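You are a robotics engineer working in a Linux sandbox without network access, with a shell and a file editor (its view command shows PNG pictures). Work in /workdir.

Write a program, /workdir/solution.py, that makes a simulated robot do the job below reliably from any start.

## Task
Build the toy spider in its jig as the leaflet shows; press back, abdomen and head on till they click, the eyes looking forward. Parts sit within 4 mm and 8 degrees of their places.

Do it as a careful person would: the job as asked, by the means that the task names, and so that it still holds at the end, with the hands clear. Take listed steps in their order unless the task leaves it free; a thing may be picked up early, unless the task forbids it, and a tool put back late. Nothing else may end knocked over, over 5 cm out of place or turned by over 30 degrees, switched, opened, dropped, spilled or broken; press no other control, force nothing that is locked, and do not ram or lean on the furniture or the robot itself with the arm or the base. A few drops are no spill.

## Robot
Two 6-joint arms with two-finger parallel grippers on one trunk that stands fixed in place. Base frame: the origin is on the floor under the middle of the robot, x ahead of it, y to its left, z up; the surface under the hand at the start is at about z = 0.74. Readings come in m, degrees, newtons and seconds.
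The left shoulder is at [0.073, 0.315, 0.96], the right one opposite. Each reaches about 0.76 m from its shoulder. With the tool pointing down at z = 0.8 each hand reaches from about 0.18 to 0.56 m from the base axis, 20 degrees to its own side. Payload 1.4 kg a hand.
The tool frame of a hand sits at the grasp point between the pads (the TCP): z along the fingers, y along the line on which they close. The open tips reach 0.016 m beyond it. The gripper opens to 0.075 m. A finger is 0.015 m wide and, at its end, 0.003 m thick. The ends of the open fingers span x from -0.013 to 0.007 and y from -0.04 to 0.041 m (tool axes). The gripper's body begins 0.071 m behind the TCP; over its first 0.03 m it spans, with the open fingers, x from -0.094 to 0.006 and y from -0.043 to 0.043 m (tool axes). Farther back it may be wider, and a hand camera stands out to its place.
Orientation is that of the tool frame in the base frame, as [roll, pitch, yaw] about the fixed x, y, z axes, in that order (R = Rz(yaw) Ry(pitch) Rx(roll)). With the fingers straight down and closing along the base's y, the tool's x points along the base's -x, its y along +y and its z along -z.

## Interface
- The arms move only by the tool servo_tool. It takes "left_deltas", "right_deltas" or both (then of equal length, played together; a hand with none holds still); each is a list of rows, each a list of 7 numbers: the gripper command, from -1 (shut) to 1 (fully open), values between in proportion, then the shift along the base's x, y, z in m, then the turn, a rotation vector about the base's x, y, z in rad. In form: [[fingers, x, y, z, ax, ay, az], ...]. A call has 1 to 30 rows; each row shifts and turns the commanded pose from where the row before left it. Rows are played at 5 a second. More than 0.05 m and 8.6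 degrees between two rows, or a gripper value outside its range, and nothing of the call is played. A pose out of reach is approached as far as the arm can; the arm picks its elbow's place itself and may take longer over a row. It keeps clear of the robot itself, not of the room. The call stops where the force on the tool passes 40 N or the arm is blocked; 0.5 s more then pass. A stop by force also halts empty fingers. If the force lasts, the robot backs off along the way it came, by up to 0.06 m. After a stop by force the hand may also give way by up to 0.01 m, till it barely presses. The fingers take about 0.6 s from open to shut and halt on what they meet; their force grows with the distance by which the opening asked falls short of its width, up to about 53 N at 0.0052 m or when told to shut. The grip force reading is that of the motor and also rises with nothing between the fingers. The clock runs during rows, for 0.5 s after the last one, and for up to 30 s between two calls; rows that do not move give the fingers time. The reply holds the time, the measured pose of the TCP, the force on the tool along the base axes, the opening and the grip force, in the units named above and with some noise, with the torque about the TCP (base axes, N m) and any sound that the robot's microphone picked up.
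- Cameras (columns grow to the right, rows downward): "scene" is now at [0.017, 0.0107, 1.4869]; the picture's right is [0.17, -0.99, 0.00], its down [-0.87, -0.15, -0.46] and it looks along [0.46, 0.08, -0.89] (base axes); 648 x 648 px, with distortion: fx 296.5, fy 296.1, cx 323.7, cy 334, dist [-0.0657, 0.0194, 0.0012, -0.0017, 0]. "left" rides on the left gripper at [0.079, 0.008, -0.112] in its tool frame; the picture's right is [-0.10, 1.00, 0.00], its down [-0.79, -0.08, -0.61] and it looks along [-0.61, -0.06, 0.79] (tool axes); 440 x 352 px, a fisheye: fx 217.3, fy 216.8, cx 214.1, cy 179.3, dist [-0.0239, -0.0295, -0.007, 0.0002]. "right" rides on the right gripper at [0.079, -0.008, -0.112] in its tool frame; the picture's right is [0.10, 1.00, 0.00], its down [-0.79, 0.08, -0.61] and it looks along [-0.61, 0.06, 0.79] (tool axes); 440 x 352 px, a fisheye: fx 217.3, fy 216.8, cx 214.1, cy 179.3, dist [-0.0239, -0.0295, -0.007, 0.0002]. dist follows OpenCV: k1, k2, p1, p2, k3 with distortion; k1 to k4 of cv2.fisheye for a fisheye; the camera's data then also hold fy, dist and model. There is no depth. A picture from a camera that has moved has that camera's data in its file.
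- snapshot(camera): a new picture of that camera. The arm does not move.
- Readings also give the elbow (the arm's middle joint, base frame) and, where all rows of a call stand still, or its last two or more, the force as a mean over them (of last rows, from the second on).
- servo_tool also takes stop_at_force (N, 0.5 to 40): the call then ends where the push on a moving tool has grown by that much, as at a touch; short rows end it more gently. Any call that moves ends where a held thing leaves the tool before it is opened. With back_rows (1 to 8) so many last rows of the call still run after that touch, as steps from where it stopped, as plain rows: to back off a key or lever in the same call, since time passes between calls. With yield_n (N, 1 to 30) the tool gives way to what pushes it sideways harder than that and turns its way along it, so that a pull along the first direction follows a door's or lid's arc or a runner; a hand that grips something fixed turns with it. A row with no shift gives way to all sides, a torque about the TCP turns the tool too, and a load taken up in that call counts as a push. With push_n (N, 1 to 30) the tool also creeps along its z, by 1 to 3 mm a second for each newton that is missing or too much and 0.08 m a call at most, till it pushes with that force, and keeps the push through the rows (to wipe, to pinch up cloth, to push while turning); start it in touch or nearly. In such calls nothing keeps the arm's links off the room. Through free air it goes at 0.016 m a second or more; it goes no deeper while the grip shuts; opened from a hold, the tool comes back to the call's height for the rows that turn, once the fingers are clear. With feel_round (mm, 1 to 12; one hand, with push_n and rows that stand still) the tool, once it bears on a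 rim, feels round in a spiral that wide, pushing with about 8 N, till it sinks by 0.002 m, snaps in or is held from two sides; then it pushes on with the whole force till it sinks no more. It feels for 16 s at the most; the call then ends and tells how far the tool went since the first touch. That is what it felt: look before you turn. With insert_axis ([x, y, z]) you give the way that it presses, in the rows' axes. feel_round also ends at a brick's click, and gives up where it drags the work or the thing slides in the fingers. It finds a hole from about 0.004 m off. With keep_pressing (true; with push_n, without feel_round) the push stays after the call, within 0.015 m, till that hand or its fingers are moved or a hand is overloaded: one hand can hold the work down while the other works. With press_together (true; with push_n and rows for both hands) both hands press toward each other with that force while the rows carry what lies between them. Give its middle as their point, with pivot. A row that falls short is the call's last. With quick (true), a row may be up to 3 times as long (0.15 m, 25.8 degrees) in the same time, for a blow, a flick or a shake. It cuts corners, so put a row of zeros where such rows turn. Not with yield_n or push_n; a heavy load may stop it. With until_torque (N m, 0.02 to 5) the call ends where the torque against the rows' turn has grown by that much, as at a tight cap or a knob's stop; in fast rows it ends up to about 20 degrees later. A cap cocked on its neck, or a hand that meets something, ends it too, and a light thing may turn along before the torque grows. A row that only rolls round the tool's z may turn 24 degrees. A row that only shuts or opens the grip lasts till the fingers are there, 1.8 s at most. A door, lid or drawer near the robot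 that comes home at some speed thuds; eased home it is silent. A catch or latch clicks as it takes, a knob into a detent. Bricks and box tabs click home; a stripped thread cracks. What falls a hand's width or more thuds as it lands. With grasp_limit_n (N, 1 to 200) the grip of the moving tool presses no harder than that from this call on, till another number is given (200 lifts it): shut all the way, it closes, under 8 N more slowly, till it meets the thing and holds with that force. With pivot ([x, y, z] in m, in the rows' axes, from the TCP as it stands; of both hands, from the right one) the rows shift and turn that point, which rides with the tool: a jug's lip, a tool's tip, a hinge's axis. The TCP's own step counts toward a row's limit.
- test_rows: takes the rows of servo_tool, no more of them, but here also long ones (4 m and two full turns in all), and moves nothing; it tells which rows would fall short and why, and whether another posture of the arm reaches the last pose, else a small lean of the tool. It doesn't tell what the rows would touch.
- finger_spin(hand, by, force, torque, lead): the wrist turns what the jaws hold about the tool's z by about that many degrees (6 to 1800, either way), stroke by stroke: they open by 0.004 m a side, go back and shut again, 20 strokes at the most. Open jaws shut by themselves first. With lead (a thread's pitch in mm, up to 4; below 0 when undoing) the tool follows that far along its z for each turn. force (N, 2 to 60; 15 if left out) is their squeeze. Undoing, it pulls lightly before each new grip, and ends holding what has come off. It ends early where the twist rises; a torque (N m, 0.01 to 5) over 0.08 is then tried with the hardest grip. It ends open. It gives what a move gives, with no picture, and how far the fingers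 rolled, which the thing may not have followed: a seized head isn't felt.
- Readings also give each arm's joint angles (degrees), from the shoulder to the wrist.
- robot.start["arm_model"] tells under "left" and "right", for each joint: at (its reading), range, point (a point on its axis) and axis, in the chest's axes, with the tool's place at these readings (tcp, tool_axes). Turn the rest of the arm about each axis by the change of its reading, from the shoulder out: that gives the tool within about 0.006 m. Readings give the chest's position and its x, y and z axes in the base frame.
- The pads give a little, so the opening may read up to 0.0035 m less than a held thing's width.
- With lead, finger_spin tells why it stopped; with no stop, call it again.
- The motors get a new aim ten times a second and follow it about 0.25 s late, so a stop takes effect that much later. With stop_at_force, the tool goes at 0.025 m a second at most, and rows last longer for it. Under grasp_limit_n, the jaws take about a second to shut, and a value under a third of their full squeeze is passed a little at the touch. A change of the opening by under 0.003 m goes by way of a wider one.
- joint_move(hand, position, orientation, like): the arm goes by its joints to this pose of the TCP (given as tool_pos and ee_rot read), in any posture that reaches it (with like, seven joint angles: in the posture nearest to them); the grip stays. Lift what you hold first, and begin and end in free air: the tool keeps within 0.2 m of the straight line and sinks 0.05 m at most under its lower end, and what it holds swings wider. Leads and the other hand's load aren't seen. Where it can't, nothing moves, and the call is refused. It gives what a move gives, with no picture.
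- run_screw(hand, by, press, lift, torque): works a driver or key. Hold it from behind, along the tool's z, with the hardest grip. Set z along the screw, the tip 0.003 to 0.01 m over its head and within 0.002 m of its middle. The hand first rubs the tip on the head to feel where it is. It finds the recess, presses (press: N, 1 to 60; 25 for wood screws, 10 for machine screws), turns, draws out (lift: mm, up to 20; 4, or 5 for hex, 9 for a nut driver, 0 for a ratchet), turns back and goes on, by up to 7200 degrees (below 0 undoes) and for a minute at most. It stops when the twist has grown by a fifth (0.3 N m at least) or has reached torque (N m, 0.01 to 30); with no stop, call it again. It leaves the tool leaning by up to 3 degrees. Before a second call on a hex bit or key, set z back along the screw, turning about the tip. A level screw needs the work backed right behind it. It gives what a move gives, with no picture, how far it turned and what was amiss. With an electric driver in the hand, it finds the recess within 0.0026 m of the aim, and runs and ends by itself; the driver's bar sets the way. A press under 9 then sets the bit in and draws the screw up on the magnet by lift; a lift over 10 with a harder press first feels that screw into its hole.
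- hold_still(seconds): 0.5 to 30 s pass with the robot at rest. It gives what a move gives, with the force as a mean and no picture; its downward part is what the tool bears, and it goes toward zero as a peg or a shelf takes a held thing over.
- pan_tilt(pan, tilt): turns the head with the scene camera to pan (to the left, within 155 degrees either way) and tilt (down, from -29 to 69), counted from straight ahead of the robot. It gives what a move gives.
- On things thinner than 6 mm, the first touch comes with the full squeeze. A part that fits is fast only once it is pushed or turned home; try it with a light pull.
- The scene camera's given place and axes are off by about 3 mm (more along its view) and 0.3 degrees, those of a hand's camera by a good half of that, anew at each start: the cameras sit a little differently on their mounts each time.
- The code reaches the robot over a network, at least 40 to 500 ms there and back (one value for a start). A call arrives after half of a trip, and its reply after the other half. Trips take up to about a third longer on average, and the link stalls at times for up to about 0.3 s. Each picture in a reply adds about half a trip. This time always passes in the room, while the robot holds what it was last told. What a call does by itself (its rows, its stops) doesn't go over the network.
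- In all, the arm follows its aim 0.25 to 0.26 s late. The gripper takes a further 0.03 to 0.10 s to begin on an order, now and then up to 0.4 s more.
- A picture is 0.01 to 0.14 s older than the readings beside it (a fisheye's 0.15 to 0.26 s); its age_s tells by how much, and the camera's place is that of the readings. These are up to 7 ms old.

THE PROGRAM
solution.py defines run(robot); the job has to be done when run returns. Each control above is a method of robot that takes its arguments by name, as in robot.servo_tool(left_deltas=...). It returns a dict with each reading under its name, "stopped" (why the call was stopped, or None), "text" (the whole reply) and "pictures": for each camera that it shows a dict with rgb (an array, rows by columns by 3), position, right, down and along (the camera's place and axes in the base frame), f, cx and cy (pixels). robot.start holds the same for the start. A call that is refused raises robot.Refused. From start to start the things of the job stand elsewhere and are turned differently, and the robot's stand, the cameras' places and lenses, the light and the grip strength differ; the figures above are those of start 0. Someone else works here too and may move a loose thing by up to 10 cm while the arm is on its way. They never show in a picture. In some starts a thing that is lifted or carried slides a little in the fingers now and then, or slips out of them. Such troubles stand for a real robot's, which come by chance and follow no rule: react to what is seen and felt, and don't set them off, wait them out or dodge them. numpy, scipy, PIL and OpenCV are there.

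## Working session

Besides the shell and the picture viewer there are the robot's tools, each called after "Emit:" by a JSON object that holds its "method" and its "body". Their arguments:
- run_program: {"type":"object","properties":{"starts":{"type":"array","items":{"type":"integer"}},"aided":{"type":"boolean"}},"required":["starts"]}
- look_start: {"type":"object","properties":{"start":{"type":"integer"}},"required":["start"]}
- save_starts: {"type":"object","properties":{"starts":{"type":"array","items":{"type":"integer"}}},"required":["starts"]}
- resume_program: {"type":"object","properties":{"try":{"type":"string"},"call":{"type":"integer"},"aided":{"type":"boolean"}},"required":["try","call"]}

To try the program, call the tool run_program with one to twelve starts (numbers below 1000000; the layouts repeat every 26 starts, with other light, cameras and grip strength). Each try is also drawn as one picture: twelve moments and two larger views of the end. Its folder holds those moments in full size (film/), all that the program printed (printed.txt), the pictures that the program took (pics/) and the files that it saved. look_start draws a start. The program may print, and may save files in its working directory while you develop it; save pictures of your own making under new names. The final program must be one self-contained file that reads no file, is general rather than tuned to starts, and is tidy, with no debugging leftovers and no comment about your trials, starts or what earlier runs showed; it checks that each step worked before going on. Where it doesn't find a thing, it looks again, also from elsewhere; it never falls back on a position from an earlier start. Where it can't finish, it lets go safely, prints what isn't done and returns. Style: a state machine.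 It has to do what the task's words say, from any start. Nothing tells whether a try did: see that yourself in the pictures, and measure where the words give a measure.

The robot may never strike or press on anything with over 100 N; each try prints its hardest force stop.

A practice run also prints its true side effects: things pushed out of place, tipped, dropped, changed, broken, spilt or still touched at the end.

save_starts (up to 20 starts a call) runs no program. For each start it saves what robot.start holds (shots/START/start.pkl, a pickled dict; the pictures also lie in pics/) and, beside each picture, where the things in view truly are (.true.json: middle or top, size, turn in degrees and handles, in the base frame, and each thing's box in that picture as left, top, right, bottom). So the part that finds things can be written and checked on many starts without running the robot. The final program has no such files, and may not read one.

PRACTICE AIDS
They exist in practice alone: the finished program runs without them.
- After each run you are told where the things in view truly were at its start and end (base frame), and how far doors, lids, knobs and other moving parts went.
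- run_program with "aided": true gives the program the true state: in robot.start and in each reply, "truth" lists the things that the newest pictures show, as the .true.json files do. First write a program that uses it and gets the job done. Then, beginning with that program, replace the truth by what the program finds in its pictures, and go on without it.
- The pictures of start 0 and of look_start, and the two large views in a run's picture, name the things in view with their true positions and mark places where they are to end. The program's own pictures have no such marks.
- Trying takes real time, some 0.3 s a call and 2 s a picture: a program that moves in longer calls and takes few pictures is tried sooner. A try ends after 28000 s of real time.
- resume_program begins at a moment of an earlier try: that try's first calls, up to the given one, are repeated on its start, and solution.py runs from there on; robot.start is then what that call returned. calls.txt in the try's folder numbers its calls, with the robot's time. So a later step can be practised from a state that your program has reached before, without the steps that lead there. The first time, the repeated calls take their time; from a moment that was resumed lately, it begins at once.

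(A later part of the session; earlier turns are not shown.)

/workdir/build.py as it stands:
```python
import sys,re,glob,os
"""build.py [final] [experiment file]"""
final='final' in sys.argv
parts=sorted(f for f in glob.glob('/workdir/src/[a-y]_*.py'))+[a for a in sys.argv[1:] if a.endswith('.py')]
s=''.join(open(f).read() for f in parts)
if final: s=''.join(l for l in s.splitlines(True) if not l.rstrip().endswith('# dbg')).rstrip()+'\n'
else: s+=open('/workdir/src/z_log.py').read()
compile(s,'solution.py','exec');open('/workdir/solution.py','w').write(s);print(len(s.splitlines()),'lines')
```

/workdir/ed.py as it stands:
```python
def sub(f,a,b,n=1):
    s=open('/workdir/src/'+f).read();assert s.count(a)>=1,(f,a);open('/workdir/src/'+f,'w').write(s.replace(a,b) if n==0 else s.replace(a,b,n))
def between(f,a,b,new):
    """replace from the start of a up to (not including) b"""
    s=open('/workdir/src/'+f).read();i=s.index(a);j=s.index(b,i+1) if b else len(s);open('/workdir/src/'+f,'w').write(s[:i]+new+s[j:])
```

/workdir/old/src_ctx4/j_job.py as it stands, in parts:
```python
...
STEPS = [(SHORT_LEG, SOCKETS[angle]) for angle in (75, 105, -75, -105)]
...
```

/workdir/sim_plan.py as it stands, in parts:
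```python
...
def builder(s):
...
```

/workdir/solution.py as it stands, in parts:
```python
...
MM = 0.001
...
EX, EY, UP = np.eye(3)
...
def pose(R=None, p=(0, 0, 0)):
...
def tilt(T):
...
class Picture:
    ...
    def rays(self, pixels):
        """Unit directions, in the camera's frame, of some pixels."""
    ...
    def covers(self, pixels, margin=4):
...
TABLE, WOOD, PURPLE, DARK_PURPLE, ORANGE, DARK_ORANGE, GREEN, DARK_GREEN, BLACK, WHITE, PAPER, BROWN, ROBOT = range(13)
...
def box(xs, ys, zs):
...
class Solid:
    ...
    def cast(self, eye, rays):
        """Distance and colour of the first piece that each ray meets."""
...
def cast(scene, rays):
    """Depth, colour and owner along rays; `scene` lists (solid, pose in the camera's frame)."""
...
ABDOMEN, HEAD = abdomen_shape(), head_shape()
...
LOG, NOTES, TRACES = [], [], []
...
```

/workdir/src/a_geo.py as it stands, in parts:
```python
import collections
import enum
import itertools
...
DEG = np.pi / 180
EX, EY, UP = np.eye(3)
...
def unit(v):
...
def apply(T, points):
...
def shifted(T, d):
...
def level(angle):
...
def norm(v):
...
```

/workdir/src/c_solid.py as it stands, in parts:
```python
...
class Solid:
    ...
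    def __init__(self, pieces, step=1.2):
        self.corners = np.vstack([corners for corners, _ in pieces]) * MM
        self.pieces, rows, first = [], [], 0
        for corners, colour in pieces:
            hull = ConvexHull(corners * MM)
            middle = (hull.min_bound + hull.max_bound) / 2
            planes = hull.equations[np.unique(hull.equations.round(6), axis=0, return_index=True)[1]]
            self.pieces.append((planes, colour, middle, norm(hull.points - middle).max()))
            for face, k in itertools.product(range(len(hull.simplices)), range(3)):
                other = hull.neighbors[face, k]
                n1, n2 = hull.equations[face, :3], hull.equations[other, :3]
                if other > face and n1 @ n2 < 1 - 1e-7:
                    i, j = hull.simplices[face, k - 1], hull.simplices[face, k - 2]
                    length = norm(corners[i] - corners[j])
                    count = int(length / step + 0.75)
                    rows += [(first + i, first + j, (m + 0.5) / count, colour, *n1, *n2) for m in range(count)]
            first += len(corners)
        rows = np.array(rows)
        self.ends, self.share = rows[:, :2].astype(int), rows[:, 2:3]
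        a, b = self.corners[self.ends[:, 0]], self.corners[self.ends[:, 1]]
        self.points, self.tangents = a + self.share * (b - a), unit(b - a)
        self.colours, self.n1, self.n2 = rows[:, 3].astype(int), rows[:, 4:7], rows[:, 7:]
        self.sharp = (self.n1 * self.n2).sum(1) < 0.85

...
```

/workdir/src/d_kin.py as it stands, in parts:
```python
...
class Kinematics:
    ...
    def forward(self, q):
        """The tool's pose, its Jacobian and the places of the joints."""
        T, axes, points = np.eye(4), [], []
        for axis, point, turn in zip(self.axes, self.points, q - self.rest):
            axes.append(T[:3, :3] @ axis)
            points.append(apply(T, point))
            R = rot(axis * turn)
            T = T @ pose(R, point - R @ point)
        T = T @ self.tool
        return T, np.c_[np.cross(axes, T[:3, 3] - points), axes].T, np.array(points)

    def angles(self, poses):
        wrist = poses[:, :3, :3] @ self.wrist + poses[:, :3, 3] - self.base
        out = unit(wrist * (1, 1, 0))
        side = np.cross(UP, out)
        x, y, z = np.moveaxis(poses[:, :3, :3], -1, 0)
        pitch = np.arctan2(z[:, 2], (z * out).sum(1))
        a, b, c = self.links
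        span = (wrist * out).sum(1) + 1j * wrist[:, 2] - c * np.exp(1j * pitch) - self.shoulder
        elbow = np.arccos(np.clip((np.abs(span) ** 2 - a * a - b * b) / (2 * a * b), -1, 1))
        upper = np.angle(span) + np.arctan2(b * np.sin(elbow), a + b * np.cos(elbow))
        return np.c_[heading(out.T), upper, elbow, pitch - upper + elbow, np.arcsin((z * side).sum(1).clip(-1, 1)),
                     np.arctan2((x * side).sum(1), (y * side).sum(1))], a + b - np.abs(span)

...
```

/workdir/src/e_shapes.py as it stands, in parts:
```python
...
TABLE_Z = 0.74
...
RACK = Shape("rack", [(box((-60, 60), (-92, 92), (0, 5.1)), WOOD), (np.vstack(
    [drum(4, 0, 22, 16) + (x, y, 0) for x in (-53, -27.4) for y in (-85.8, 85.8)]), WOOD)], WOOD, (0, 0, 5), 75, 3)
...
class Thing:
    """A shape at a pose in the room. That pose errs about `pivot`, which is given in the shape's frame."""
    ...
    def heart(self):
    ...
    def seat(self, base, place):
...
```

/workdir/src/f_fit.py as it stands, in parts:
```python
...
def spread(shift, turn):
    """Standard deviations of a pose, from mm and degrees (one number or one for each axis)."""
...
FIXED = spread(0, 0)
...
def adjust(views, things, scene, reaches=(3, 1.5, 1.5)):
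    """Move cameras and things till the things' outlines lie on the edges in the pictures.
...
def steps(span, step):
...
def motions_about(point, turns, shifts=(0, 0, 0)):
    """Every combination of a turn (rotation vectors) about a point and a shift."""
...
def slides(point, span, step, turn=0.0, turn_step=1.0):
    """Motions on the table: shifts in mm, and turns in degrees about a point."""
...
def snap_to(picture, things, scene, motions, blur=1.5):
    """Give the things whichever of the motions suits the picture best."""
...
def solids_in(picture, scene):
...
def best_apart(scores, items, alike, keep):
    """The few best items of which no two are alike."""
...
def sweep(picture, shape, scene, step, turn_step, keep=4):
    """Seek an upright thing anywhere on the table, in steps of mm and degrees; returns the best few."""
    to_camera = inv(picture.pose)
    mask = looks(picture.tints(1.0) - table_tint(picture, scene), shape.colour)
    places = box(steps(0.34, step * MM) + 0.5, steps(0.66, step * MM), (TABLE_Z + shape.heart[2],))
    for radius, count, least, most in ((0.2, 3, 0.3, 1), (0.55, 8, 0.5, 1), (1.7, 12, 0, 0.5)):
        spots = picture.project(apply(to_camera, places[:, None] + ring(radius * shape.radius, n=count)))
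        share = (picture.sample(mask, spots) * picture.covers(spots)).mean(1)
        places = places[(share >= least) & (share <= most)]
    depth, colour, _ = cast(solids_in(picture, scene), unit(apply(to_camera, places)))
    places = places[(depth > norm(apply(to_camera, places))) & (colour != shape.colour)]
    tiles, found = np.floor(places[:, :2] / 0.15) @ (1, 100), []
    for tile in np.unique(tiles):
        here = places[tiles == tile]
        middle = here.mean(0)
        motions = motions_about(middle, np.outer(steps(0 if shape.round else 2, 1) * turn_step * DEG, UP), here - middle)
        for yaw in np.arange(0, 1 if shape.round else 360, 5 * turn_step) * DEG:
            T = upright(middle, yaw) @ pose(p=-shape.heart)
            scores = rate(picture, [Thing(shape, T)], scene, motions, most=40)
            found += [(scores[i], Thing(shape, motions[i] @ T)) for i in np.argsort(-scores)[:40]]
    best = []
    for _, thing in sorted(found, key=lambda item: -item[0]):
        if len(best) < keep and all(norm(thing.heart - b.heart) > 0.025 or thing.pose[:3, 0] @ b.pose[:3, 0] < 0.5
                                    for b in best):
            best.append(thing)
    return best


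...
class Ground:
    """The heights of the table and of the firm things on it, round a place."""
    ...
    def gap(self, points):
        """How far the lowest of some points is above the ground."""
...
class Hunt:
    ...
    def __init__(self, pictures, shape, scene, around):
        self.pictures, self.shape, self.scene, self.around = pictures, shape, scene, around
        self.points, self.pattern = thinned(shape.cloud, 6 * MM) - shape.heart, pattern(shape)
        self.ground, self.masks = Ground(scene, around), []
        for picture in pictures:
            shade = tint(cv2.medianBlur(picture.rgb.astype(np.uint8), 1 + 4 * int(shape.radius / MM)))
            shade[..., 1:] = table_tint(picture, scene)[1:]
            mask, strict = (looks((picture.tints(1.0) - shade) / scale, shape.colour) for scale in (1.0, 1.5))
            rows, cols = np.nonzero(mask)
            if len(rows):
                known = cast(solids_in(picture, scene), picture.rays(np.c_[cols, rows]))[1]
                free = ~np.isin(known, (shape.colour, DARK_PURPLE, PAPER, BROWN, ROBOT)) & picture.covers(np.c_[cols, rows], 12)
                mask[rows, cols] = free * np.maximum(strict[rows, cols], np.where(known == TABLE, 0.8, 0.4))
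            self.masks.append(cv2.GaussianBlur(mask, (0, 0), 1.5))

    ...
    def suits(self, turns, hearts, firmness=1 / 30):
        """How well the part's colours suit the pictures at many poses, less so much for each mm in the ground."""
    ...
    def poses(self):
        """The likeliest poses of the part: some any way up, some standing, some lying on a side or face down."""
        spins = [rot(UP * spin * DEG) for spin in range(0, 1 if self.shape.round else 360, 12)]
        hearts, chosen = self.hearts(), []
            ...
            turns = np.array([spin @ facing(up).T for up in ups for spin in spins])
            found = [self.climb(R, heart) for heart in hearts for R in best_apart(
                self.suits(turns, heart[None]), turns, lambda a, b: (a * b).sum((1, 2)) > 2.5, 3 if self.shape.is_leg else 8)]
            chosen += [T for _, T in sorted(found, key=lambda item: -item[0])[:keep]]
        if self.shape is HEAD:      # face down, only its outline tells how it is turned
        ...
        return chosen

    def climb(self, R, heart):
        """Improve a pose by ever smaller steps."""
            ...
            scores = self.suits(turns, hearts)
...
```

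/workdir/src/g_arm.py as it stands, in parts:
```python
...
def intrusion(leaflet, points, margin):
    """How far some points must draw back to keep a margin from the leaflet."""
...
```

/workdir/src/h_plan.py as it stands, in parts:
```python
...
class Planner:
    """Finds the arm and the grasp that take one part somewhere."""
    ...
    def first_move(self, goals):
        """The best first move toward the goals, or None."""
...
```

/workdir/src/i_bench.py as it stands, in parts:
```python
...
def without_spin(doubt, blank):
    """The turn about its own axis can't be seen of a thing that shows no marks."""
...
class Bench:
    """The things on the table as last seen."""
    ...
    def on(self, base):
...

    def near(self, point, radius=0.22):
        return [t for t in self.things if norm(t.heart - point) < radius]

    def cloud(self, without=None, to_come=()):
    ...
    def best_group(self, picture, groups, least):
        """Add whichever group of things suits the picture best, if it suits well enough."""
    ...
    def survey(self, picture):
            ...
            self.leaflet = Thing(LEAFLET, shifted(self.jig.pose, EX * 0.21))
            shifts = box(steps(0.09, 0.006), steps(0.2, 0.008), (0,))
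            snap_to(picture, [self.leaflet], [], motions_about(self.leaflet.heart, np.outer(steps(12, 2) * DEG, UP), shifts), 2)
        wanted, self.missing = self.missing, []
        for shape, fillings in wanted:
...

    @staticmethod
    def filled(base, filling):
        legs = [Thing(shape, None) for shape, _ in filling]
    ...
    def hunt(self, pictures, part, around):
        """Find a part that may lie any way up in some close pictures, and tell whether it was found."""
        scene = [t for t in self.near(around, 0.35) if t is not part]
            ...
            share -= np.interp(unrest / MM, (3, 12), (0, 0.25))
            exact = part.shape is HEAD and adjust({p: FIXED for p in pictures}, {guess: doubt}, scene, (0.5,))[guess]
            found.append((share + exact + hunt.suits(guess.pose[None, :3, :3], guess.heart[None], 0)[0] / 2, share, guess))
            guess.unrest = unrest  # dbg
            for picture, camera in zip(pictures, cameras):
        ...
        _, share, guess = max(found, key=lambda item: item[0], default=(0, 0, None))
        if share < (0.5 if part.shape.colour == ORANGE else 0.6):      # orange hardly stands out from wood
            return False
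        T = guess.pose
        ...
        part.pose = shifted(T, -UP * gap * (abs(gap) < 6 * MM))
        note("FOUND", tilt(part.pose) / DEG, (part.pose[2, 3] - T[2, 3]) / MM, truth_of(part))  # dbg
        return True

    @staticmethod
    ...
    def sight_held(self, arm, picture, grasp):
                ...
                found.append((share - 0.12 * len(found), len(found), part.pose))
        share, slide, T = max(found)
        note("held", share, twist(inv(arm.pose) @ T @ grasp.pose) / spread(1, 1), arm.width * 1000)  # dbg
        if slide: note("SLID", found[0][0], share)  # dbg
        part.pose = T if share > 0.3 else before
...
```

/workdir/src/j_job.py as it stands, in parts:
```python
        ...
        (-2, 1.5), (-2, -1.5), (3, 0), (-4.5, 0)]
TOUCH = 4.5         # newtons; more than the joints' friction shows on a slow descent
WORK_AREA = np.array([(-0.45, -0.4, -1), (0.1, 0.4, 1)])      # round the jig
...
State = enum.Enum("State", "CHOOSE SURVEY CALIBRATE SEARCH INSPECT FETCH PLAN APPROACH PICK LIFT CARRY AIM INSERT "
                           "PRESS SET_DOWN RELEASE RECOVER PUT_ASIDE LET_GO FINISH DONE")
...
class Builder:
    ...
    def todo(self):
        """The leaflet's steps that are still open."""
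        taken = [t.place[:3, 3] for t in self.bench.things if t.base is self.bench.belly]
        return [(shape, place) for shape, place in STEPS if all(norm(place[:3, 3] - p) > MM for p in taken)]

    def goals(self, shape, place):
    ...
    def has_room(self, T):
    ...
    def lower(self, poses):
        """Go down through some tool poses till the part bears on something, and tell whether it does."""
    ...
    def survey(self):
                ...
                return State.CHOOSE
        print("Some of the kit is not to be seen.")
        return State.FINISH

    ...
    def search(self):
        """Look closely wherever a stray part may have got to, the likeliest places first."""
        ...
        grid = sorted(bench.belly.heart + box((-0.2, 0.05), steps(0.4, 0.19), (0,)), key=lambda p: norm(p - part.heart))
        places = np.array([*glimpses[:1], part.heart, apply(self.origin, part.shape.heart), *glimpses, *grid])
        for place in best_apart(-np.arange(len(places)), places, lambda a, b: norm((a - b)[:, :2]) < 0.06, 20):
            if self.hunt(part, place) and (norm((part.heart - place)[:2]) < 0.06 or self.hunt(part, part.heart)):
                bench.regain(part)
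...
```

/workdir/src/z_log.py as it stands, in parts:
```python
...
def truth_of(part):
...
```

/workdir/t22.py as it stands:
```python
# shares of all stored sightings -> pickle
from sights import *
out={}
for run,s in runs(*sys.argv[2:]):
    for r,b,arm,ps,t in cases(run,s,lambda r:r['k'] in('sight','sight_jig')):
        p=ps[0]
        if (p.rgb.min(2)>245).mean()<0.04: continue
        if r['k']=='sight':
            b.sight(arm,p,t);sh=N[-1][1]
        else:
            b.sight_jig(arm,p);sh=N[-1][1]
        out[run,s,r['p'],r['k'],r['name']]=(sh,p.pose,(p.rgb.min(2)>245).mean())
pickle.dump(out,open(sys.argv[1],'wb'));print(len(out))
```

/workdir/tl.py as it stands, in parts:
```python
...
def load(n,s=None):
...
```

```bash
cd /workdir && python3 - <<'E'
from ed import *
sub('i_bench.py','''in some close pictures, and tell whether it was found."""''','''in some close pictures. Returns the share of it that shows, or 0."""''')
sub('i_bench.py','''# orange hardly stands out from wood
            return False''','''# orange hardly stands out from wood
            return 0''')
sub('i_bench.py','''truth_of(part))  # dbg
        return True
''','''truth_of(part))  # dbg
        return share
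''')
sub('j_job.py','''            if self.hunt(part, place) and (norm((part.heart - place)[:2]) < 0.06 or self.hunt(part, part.heart)):''','''            share = self.hunt(part, place)
            if share and (norm((part.heart - place)[:2]) < 0.06 or self.hunt(part, part.heart) or share > 0.85):''')
E
cat > t26.py <<'E'
# a round part is shifted by 6..10 cm just when its turn has come
from sim_plan import *
import multiprocessing as mp
def one(s):
    B=builder(s);b=B.bench;st=State.CHOOSE;rng=np.random.default_rng(s);out=[];n=0;seen=set()
    while st is not State.FINISH:
        if st is State.APPROACH:
            t=B.part
            if not t.shape.is_leg and B.base and t not in seen:
                T0=t.pose;goals=B.goals(*[x for x in STEPS if x[0] is t.shape][0]);cl=b.cloud(t)
                for a in np.arange(8)*45+rng.uniform(0,45):
                    t.pose=shifted(T0,level(a*DEG)*rng.uniform(.06,.1));h=t.heart
                    reach=min(norm((h-x.kin.base)[:2]) for x in B.arms)
                    if reach>.715 or h[0]<.2 or norm((cl-h)[:,:2]).min()<t.shape.radius+.008 or Ground(b.things,h).gap(h[None])<h[2]-TABLE_Z-.002 or intrusion(b.leaflet,h[None],.04)>0: continue
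                    n+=1
                    if not Planner(B.arms,b,t).first_move(goals): out.append(f"{t.shape.name[0]}({h[0]:.2f},{h[1]:.2f}) r{reach:.2f} gap{(norm((cl-h)[:,:2]).min()-t.shape.radius)*1000:.0f}")
                t.pose=T0
            seen.add(t)
            if B.base: t.seat(B.base,B.place)
            else: t.pose=B.place
            st=State.CHOOSE
        st=getattr(B,st.name.lower())()
    return s,b.belly.heart[:2].round(2),n,out
for o in mp.Pool(2).imap(one,range(26)): print(*o,flush=True)
E
timeout 570 python3 t26.py
```

```text
0 [0.56 0.16] 13 []
1 [0.56 0.  ] 13 []
2 [ 0.5  -0.05] 14 []
3 [ 0.5  -0.05] 11 []
4 [0.5  0.16] 11 ['b(0.73,0.32) r0.67 gap101']
5 [0.5  0.11] 13 []
6 [0.5 0. ] 14 []
7 [0.5  0.11] 7 []
8 [0.56 0.  ] 12 []
9 [0.5 0. ] 8 []
10 [0.61 0.06] 5 []
11 [0.56 0.  ] 11 []
12 [0.5  0.11] 18 []
13 [0.5  0.16] 17 []
14 [0.5  0.11] 16 []
15 [0.5 0. ] 14 []
16 [0.5  0.06] 12 []
17 [0.56 0.06] 6 []
18 [0.56 0.  ] 9 []
19 [0.5 0. ] 6 []
20 [0.5  0.11] 12 []
21 [ 0.56 -0.05] 12 []
22 [ 0.5  -0.05] 6 []
23 [0.56 0.06] 6 []
24 [0.56 0.  ] 18 []
25 [0.5 0. ] 7 []
```

```bash
cd /workdir && python3 build.py final && python3 - <<'E'
import ast,re,collections
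s=open('solution.py').read();t=ast.parse(s)
names=collections.Counter(re.findall(r'[A-Za-z_]\w*',re.sub(r'""".*?"""|#[^\n]*','',s,flags=re.S)))
defs=set()
for n in ast.walk(t):
    if isinstance(n,(ast.FunctionDef,ast.ClassDef)):defs.add(n.name)
    if isinstance(n,ast.Name) and isinstance(n.ctx,ast.Store):defs.add(n.id)
    if isinstance(n,ast.arg):defs.add(n.arg)
print('once',[d for d in defs if names[d]==1])
st={n.attr for n in ast.walk(t) if isinstance(n,ast.Attribute) and isinstance(n.ctx,ast.Store)}
ld={n.attr for n in ast.walk(t) if isinstance(n,ast.Attribute) and isinstance(n.ctx,ast.Load)}
print('attr',st-ld)
for f in ast.walk(t):
    if isinstance(f,ast.FunctionDef):
        S={n.id for n in ast.walk(f) if isinstance(n,ast.Name) and isinstance(n.ctx,ast.Store)}|{a.arg for a in f.args.args}
        L={n.id for n in ast.walk(f) if isinstance(n,ast.Name) and isinstance(n.ctx,ast.Load)}
        if S-L-{'_'}: print(f.name,S-L-{'_'})
print([(i+1,len(l)) for i,l in enumerate(s.splitlines()) if len(l)>120])
print(re.findall(r'.*(?:note\(|dbg|truth|mishap|trace\().*',s))
print(re.findall(r'.*forward\(.*',s))
E
python3 -m pyflakes solution.py 2>&1 | head -3
```

```text
1882 lines
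once ['carry', 'choose', 'aim', 'set_down', 'release', 'put_aside', 'fetch', 'slide', 'search', 'finish', 'recover', 'inspect', 'insert', 'plan', 'press', 'calibrate', '__len__', 'let_go', 'approach', 'lift']
attr set()
sight_held {'slide'}
[(679, 121), (727, 122), (750, 128), (797, 126), (1313, 128), (1323, 124), (1346, 122), (1389, 132), (1393, 124), (1433, 123), (1486, 136), (1578, 126), (1616, 123), (1738, 121), (1769, 129)]
[]
['        self.signs = np.sign(wrap(self.angles(self.forward(self.rest + 0.01)[0][None])[0][0] - self.zero))', '    def forward(self, q):', '        self.pose = shifted(self.kin.forward(self.joints + self.error[:6])[0], self.error[6:])', '        J = np.c_[self.kin.forward(self.joints + self.error[:6])[1], np.eye(6)[:, :3]]', '            goal = changed(self.kin.forward(q)[0], self.trail(q))', '        path = [self.above(self.kin.forward(q)[0]) for q in np.linspace(first, last, count)]']
python3.13: No module named pyflakes
```

```bash
cd /workdir && python3 - <<'E'
import glob,re,collections,numpy as np
d=collections.defaultdict(list)
for f in sorted(glob.glob('runs/02[1-4]_*/notes.txt')):
    seen=collections.Counter()
    for l in open(f):
        m=re.search(r' found (\w+) \[(.*)\]',l)
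        if m:
            v=[float(x) for x in m[2].split()];seen[m[1]]+=1
            if seen[m[1]]<=(2 if m[1]=='rack' else 1): d[m[1]].append((v[0],v[-1],f[5:-10]))
for k,v in d.items(): print(k,len(v),sorted(v)[:4])
print(sum('pan_tilt' in open(f).read() for f in glob.glob('runs/02*/calls.txt')))
d=collections.defaultdict(list)
for f in sorted(glob.glob('runs/02[23]_*/notes.txt')):
    if '118' in f: continue
    for l in open(f):
        w=l.split()
        if len(w)<5: continue
        if w[2]=='loose': d['loose '+w[4]].append((float(w[3]),f[14:-10],w[1]))
        if w[2]=='held': d['held'].append((float(w[3]),f[14:-10],w[1]))
        if w[2]=='jig': d['jig'].append((round((2*float(w[3])+float(w[4]))/3,2),f[14:-10],w[1]))
        if w[2]=='FITTED': d['fit '+w[3]].append((float(re.search(r'\d\.\d\d',l)[0]),f[14:-10],w[1]))
for k,v in d.items(): print(k,len(v),sorted(v)[:7])
E
```

```text
belly 38 [(69.9, 13.7, '022_start106'), (70.3, 11.7, '021_start2'), (71.5, 15.4, '022_start113'), (71.7, 20.6, '023_start140')]
rack 76 [(38.5, 30.2, '021_start0'), (40.0, 31.3, '024_start0'), (40.1, 28.8, '022_start116'), (42.1, 32.0, '023_start134')]
abdomen 38 [(47.2, 37.2, '021_start0'), (48.1, 37.2, '024_start0'), (52.5, 30.6, '023_start138'), (54.1, 34.0, '023_start146')]
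back 38 [(93.2, 54.1, '023_start140'), (94.1, 51.5, '023_start152'), (94.3, 51.2, '022_start115'), (94.6, 49.0, '024_start3')]
head 38 [(56.5, 47.4, '023_start150'), (63.2, 48.0, '021_start11'), (63.4, 54.9, '021_start0'), (63.4, 54.9, '024_start0')]
twine 37 [(47.5, 42.5, '022_start104'), (48.1, 48.1, '021_start0'), (48.6, 43.9, '024_start0'), (52.3, 52.3, '021_start13')]
0
jig 1046 [(0.72, '145', 'p82'), (0.74, '110', 'p73'), (0.75, '104', 'p76'), (0.75, '146', 'p88'), (0.75, '150', 'p57'), (0.75, '150', 'p80'), (0.76, '105', 'p79')]
loose rack 555 [(0.77, '138', 'p56'), (0.79, '153', 'p66'), (0.81, '138', 'p58'), (0.82, '138', 'p57'), (0.83, '110', 'p49'), (0.83, '151', 'p19'), (0.83, '153', 'p67')]
loose short 185 [(0.72, '104', 'p22'), (0.74, '134', 'p24'), (0.83, '111', 'p18'), (0.83, '140', 'p26'), (0.84, '149', 'p15'), (0.84, '149', 'p8'), (0.84, '150', 'p26')]
held 987 [(0.6, '111', 'p75'), (0.62, '147', 'p81'), (0.62, '147', 'p82'), (0.64, '151', 'p79'), (0.65, '152', 'p10'), (0.66, '109', 'p68'), (0.68, '152', 'p72')]
fit short 272 [(0.76, '150', 'p87'), (0.78, '138', 'p89'), (0.8, '150', 'p87'), (0.81, '111', 'p67'), (0.81, '150', 'p67'), (0.84, '116', 'p63'), (0.84, '149', 'p63')]
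loose long 186 [(0.82, '151', 'p61'), (0.85, '147', 'p44'), (0.87, '138', 'p43'), (0.9, '111', 'p46'), (0.9, '111', 'p47'), (0.91, '104', 'p36'), (0.92, '140', 'p47')]
fit long 272 [(0.57, '138', 'p89'), (0.64, '115', 'p63'), (0.64, '138', 'p63'), (0.67, '116', 'p88'), (0.7, '115', 'p87'), (0.71, '116', 'p63'), (0.71, '140', 'p67')]
loose back 68 [(0.08, '140', 'p69'), (0.09, '111', 'p69'), (0.13, '116', 'p65'), (0.16, '146', 'p67'), (0.22, '151', 'p71'), (0.8, '109', 'p65'), (0.87, '145', 'p65')]
fit back 45 [(0.53, '146', 'p89'), (0.54, '109', 'p85'), (0.55, '153', 'p92'), (0.57, '110', 'p87'), (0.58, '148', 'p88'), (0.59, '111', 'p91'), (0.59, '116', 'p88')]
loose abdomen 56 [(0.15, '115', 'p71'), (0.83, '106', 'p72'), (0.84, '148', 'p75'), (0.85, '152', 'p75'), (0.86, '107', 'p75'), (0.86, '146', 'p78'), (0.87, '138', 'p72')]
fit abdomen 44 [(0.53, '152', 'p91'), (0.6, '146', 'p89'), (0.63, '117', 'p83'), (0.66, '116', 'p88'), (0.73, '105', 'p79'), (0.73, '153', 'p84'), (0.74, '109', 'p85')]
loose head 78 [(0.0, '149', 'p77'), (0.63, '147', 'p79'), (0.67, '147', 'p80'), (0.72, '147', 'p7'), (0.79, '134', 'p7'), (0.8, '109', 'p77'), (0.82, '153', 'p11')]
fit head 44 [(0.75, '146', 'p88'), (0.76, '138', 'p88'), (0.76, '152', 'p90'), (0.77, '113', 'p87'), (0.8, '115', 'p86'), (0.82, '106', 'p84'), (0.82, '109', 'p84')]
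```

```bash
cd /workdir && python3 - <<'E'
from ed import *
sub('a_geo.py','import collections\n','''"""Builds the toy spider in its jig: short legs, long legs, back, abdomen and head, in the leaflet's order.

The head camera finds the kit. The hand cameras then fit the outlines of known shapes to their pictures, which gives
the poses of the parts and corrects the soft arms' readings. The job is the state machine `Builder`:

    CHOOSE -> SURVEY, CALIBRATE, SEARCH or INSPECT -> CHOOSE
    CHOOSE -> FETCH or PLAN -> APPROACH -> PICK -> LIFT -> CARRY
    CARRY -> AIM -> INSERT (a leg) or PRESS (till it clicks) -> RELEASE -> CHOOSE
    CARRY -> SET_DOWN (to grasp the part anew) -> RELEASE -> CHOOSE
    a step that fails -> RECOVER -> CHOOSE, CARRY, PUT_ASIDE or LET_GO
    CHOOSE -> FINISH -> DONE
"""

import collections
''')
sub('d_kin.py','"""The tool\'s pose, its Jacobian and the places of the joints."""','"""The tool\'s pose and its Jacobian."""')
sub('d_kin.py',', axes].T, np.array(points)',', axes].T')
sub('d_kin.py','''    def angles(self, poses):
''','''    def angles(self, poses):
        """The angles between the links at some tool poses, and how far each pose is from full stretch."""
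''')
sub('c_solid.py','''        self.ends, self.share = rows[:, :2].astype(int), rows[:, 2:3]
        a, b = self.corners[self.ends[:, 0]], self.corners[self.ends[:, 1]]
        self.points, self.tangents = a + self.share * (b - a), unit(b - a)
''','''        a, b = self.corners[rows[:, :2].astype(int).T]
        self.points, self.tangents = a + rows[:, 2:3] * (b - a), unit(b - a)
''')
sub('i_bench.py','share, slide, T = max(found)','share, _, T = max(found)')
sub('i_bench.py','if slide: note','if _: note')
sub('i_bench.py','''    @staticmethod
    def filled(''','''    def leave_to_search(self):
        """Have the parts that don't show from above sought from close by, unless the jig or a rack is missing."""
        if not self.belly or any(shape is RACK for shape, _ in self.missing):
            return False
        parts = [Thing(shape, shifted(self.jig.pose, -EX * 0.2)) for shape, _ in self.missing]
        self.things, self.strays, self.missing = self.things + parts, self.strays + parts, []
        return True

    @staticmethod
    def filled(''')
sub('j_job.py','''        print("Some of the kit is not to be seen.")
''','''        if self.bench.leave_to_search():
            return State.CHOOSE
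        print("The jig or a rack of legs is not to be seen.")
''')
sub('j_job.py','''        places = np.array([*glimpses[:1], part.heart, apply(self.origin, part.shape.heart), *glimpses, *grid])
''','''        picked_at = apply(self.origin if part is self.part else part.pose, part.shape.heart)
        places = np.array([*glimpses[:1], part.heart, picked_at, *glimpses, *grid])
''')
E
python3 build.py final; awk 'length>120{print FILENAME": "$0}' src/[a-y]_*.py | grep -v "# dbg"
```

```text
1906 lines
src/f_fit.py:         motions = motions_about(middle, np.outer(steps(0 if shape.round else 2, 1) * turn_step * DEG, UP), here - middle)
src/f_fit.py:     """Pairs of points, from the heart, to both sides of a part's stripes, eyes and hole, and the step of tint between."""
src/f_fit.py:                 free = ~np.isin(known, (shape.colour, DARK_PURPLE, PAPER, BROWN, ROBOT)) & picture.covers(np.c_[cols, rows], 12)
src/f_fit.py:                 self.suits(turns, heart[None]), turns, lambda a, b: (a * b).sum((1, 2)) > 2.5, 3 if self.shape.is_leg else 8)]
src/i_bench.py:             snap_to(picture, [self.leaflet], [], motions_about(self.leaflet.heart, np.outer(steps(12, 2) * DEG, UP), shifts), 2)
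src/i_bench.py:             self.best_group(picture, [[t] for t in found if 0.04 < norm((self.cloud() - t.heart)[:, :2]).min() < 0.2], 0.55)
src/i_bench.py:         return [(base, place) for base, place in seats if all(norm((t.place - place)[:3, 3]) > MM for t in self.on(base))]
src/i_bench.py:             snap_to(picture, [thing] + legs, scene, slides(thing.heart, 22 if rack else 36, 2, 6 * (rack or thing.shape.is_leg), 2))
src/i_bench.py:             share = adjust({picture: spread(2.5, 1) if rack else spread(1, 0.3)}, {thing: doubt}, scene, (5, 3, 1.5))[thing]
src/i_bench.py:             found.append((share + exact + hunt.suits(guess.pose[None, :3, :3], guess.heart[None], 0)[0] / 2, share, guess))
src/i_bench.py:         share = adjust({picture: FIXED}, {guess: without_spin(spread((0.7, 0.7, 3), 2.5), part.shape.round)}, scene, (5, 3, 1.5))[guess]
src/j_job.py:         short = max(np.interp(tilt(-T) / DEG, (40, 60), (0, 2.2)), 1.2 * (self.grasp.width < 0.01 or self.part.shape is HEAD))
src/j_job.py:         return norm(change[:3]) < 0.012 and norm(change[3:]) < 12 * DEG and self.has_room(self.part.pose @ self.grasp.pose)
src/j_job.py:         for planner, poses in sorted(zip((planners[i] for i in order), goals), key=lambda pair: bool(pair[0].part.base)):
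src/j_job.py:         rocking = motions_about(tab, np.array([(3, 0), (7, 0), (3, 4), (-2, 0), (3, -4)]) @ (axis, np.cross(UP, axis)) * DEG) @ T
```

```bash
cd /workdir && cp -r src old/src_ctx8b && python3 - <<'E'
from ed import *
sub('f_fit.py','''    for tile in np.unique(tiles):
        here = places[tiles == tile]
        middle = here.mean(0)
        motions = motions_about(middle, np.outer(steps(0 if shape.round else 2, 1) * turn_step * DEG, UP), here - middle)
''','''    turns = np.outer(steps(0 if shape.round else 2, 1) * turn_step * DEG, UP)
    for tile in np.unique(tiles):
        here = places[tiles == tile]
        middle = here.mean(0)
        motions = motions_about(middle, turns, here - middle)
''')
sub('f_fit.py','''"""Pairs of points, from the heart, to both sides of a part's stripes, eyes and hole, and the step of tint between."""''','''"""Pairs of points (from the heart) across the edges of stripes, eyes and hole, and the steps of tint there."""''')
sub('f_fit.py','''                known = cast(solids_in(picture, scene), picture.rays(np.c_[cols, rows]))[1]
                free = ~np.isin(known, (shape.colour, DARK_PURPLE, PAPER, BROWN, ROBOT)) & picture.covers(np.c_[cols, rows], 12)
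''','''                pixels = np.c_[cols, rows]
                known = cast(solids_in(picture, scene), picture.rays(pixels))[1]
                free = ~np.isin(known, (shape.colour, DARK_PURPLE, PAPER, BROWN, ROBOT)) & picture.covers(pixels, 12)
''')
sub('f_fit.py','''            found = [self.climb(R, heart) for heart in hearts for R in best_apart(
                self.suits(turns, heart[None]), turns, lambda a, b: (a * b).sum((1, 2)) > 2.5, 3 if self.shape.is_leg else 8)]
''','''            found = [self.climb(R, heart) for heart in hearts for R in self.best_turns(turns, heart)]
''')
sub('f_fit.py','''    def climb(self''','''    def best_turns(self, turns, heart):
        keep = 3 if self.shape.is_leg else 8
        return best_apart(self.suits(turns, heart[None]), turns, lambda a, b: (a * b).sum((1, 2)) > 2.5, keep)

    def climb(self''')
sub('i_bench.py','''            shifts = box(steps(0.09, 0.006), steps(0.2, 0.008), (0,))
            snap_to(picture, [self.leaflet], [], motions_about(self.leaflet.heart, np.outer(steps(12, 2) * DEG, UP), shifts), 2)
''','''            turns, shifts = np.outer(steps(12, 2) * DEG, UP), box(steps(0.09, 0.006), steps(0.2, 0.008), (0,))
            snap_to(picture, [self.leaflet], [], motions_about(self.leaflet.heart, turns, shifts), 2)
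''')
sub('i_bench.py','''            self.best_group(picture, [[t] for t in found if 0.04 < norm((self.cloud() - t.heart)[:, :2]).min() < 0.2], 0.55)
''','''            beside_kit = [[t] for t in found if 0.04 < norm((self.cloud() - t.heart)[:, :2]).min() < 0.2]
            self.best_group(picture, beside_kit, 0.55)
''')
sub('i_bench.py','''        return [(base, place) for base, place in seats if all(norm((t.place - place)[:3, 3]) > MM for t in self.on(base))]
''','''        return [(base, place) for base, place in seats if self.is_free(base, place)]
''')
sub('i_bench.py','''    def near(self, point''','''    def is_free(self, base, place):
        return all(norm((t.place - place)[:3, 3]) > MM for t in self.on(base))

    def near(self, point''')
sub('j_job.py','''        taken = [t.place[:3, 3] for t in self.bench.things if t.base is self.bench.belly]
        return [(shape, place) for shape, place in STEPS if all(norm(place[:3, 3] - p) > MM for p in taken)]
''','''        return [(shape, place) for shape, place in STEPS if self.bench.is_free(self.bench.belly, place)]
''')
sub('i_bench.py','''            snap_to(picture, [thing] + legs, scene, slides(thing.heart, 22 if rack else 36, 2, 6 * (rack or thing.shape.is_leg), 2))
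''','''            span, turn = 22 if rack else 36, 6 if rack or thing.shape.is_leg else 0
            snap_to(picture, [thing] + legs, scene, slides(thing.heart, span, 2, turn, 2))
''')
sub('i_bench.py','''            share = adjust({picture: spread(2.5, 1) if rack else spread(1, 0.3)}, {thing: doubt}, scene, (5, 3, 1.5))[thing]
''','''            camera_doubt = spread(2.5, 1) if rack else spread(1, 0.3)
            share = adjust({picture: camera_doubt}, {thing: doubt}, scene, (5, 3, 1.5))[thing]
''')
sub('i_bench.py','''            exact = part.shape is HEAD and adjust({p: FIXED for p in pictures}, {guess: doubt}, scene, (0.5,))[guess]
            found.append((share + exact + hunt.suits(guess.pose[None, :3, :3], guess.heart[None], 0)[0] / 2, share, guess))
''','''            score = share
            if part.shape is HEAD:      # so nearly a ball that only an exact fit tells which way is up
                score += adjust({p: FIXED for p in pictures}, {guess: doubt}, scene, (0.5,))[guess]
            found.append((score + hunt.suits(guess.pose[None, :3, :3], guess.heart[None], 0)[0] / 2, share, guess))
''')
sub('i_bench.py','''        share = adjust({picture: FIXED}, {guess: without_spin(spread((0.7, 0.7, 3), 2.5), part.shape.round)}, scene, (5, 3, 1.5))[guess]
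''','''        doubt = without_spin(spread((0.7, 0.7, 3), 2.5), part.shape.round)
        share = adjust({picture: FIXED}, {guess: doubt}, scene, (5, 3, 1.5))[guess]
''')
sub('j_job.py','''        short = max(np.interp(tilt(-T) / DEG, (40, 60), (0, 2.2)), 1.2 * (self.grasp.width < 0.01 or self.part.shape is HEAD))
''','''        least = 1.2 if self.grasp.width < 0.01 or self.part.shape is HEAD else 0
        short = max(np.interp(tilt(-T) / DEG, (40, 60), (0, 2.2)), least)
''')
sub('j_job.py','''        return norm(change[:3]) < 0.012 and norm(change[3:]) < 12 * DEG and self.has_room(self.part.pose @ self.grasp.pose)
''','''        unmoved = norm(change[:3]) < 0.012 and norm(change[3:]) < 12 * DEG
        return unmoved and self.has_room(self.part.pose @ self.grasp.pose)
''')
sub('j_job.py','''        for planner, poses in sorted(zip((planners[i] for i in order), goals), key=lambda pair: bool(pair[0].part.base)):
''','''        pairs = [(planners[i], poses) for i, poses in zip(order, goals)]
        for planner, poses in sorted(pairs, key=lambda pair: pair[0].part.base is not None):
''')
sub('j_job.py','''        rocking = motions_about(tab, np.array([(3, 0), (7, 0), (3, 4), (-2, 0), (3, -4)]) @ (axis, np.cross(UP, axis)) * DEG) @ T
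''','''        rocking = motions_about(tab, ROCKING @ (axis, np.cross(UP, axis))) @ T
''')
sub('j_job.py','''TOUCH = 4.5''','''ROCKING = np.array([(3, 0), (7, 0), (3, 4), (-2, 0), (3, -4)]) * DEG        # toward a rack's middle, and across
TOUCH = 4.5''')
E
python3 build.py final; awk 'length>120' solution.py; python3 t22.py /tmp/a2.pkl 22; python3 - <<'E'
import pickle,numpy as np
a,b=[pickle.load(open(f'/tmp/a{i}.pkl','rb')) for i in(1,2)]
print(max(abs(a[k][0]-b[k][0])+abs(a[k][1]-b[k][1]).max() for k in b))
E
python3 sim_plan.py 0 21
cat >> src/m2.py <<'E'


_survey = Bench.survey


def _blind(self, picture):
    hide = [m for m in self.missing if m[0] is HEAD and LOG[0][1]["right_tool_pos"][0] * 1e4 % 3 < 1]
    self.missing = [m for m in self.missing if m not in hide]
    done = _survey(self, picture)
    self.missing += hide
    return done and not hide


Bench.survey = _blind
E
python3 build.py src/m2.py
```

```text
1923 lines
98
0.0
 0 Lr23 Lr23 Rr56 Lr51 Rr51 RS37 Lr31 Lr22 bL20/9 aL30/11 hL15/1  38treat i 4
21 hL57~/48 Lr41 Lr51 Rr27 Rr32 Rr31 Rr51 Lr41 LS41 bR30/13 aR40/14 hL35/12  193window  4
2110 lines
```

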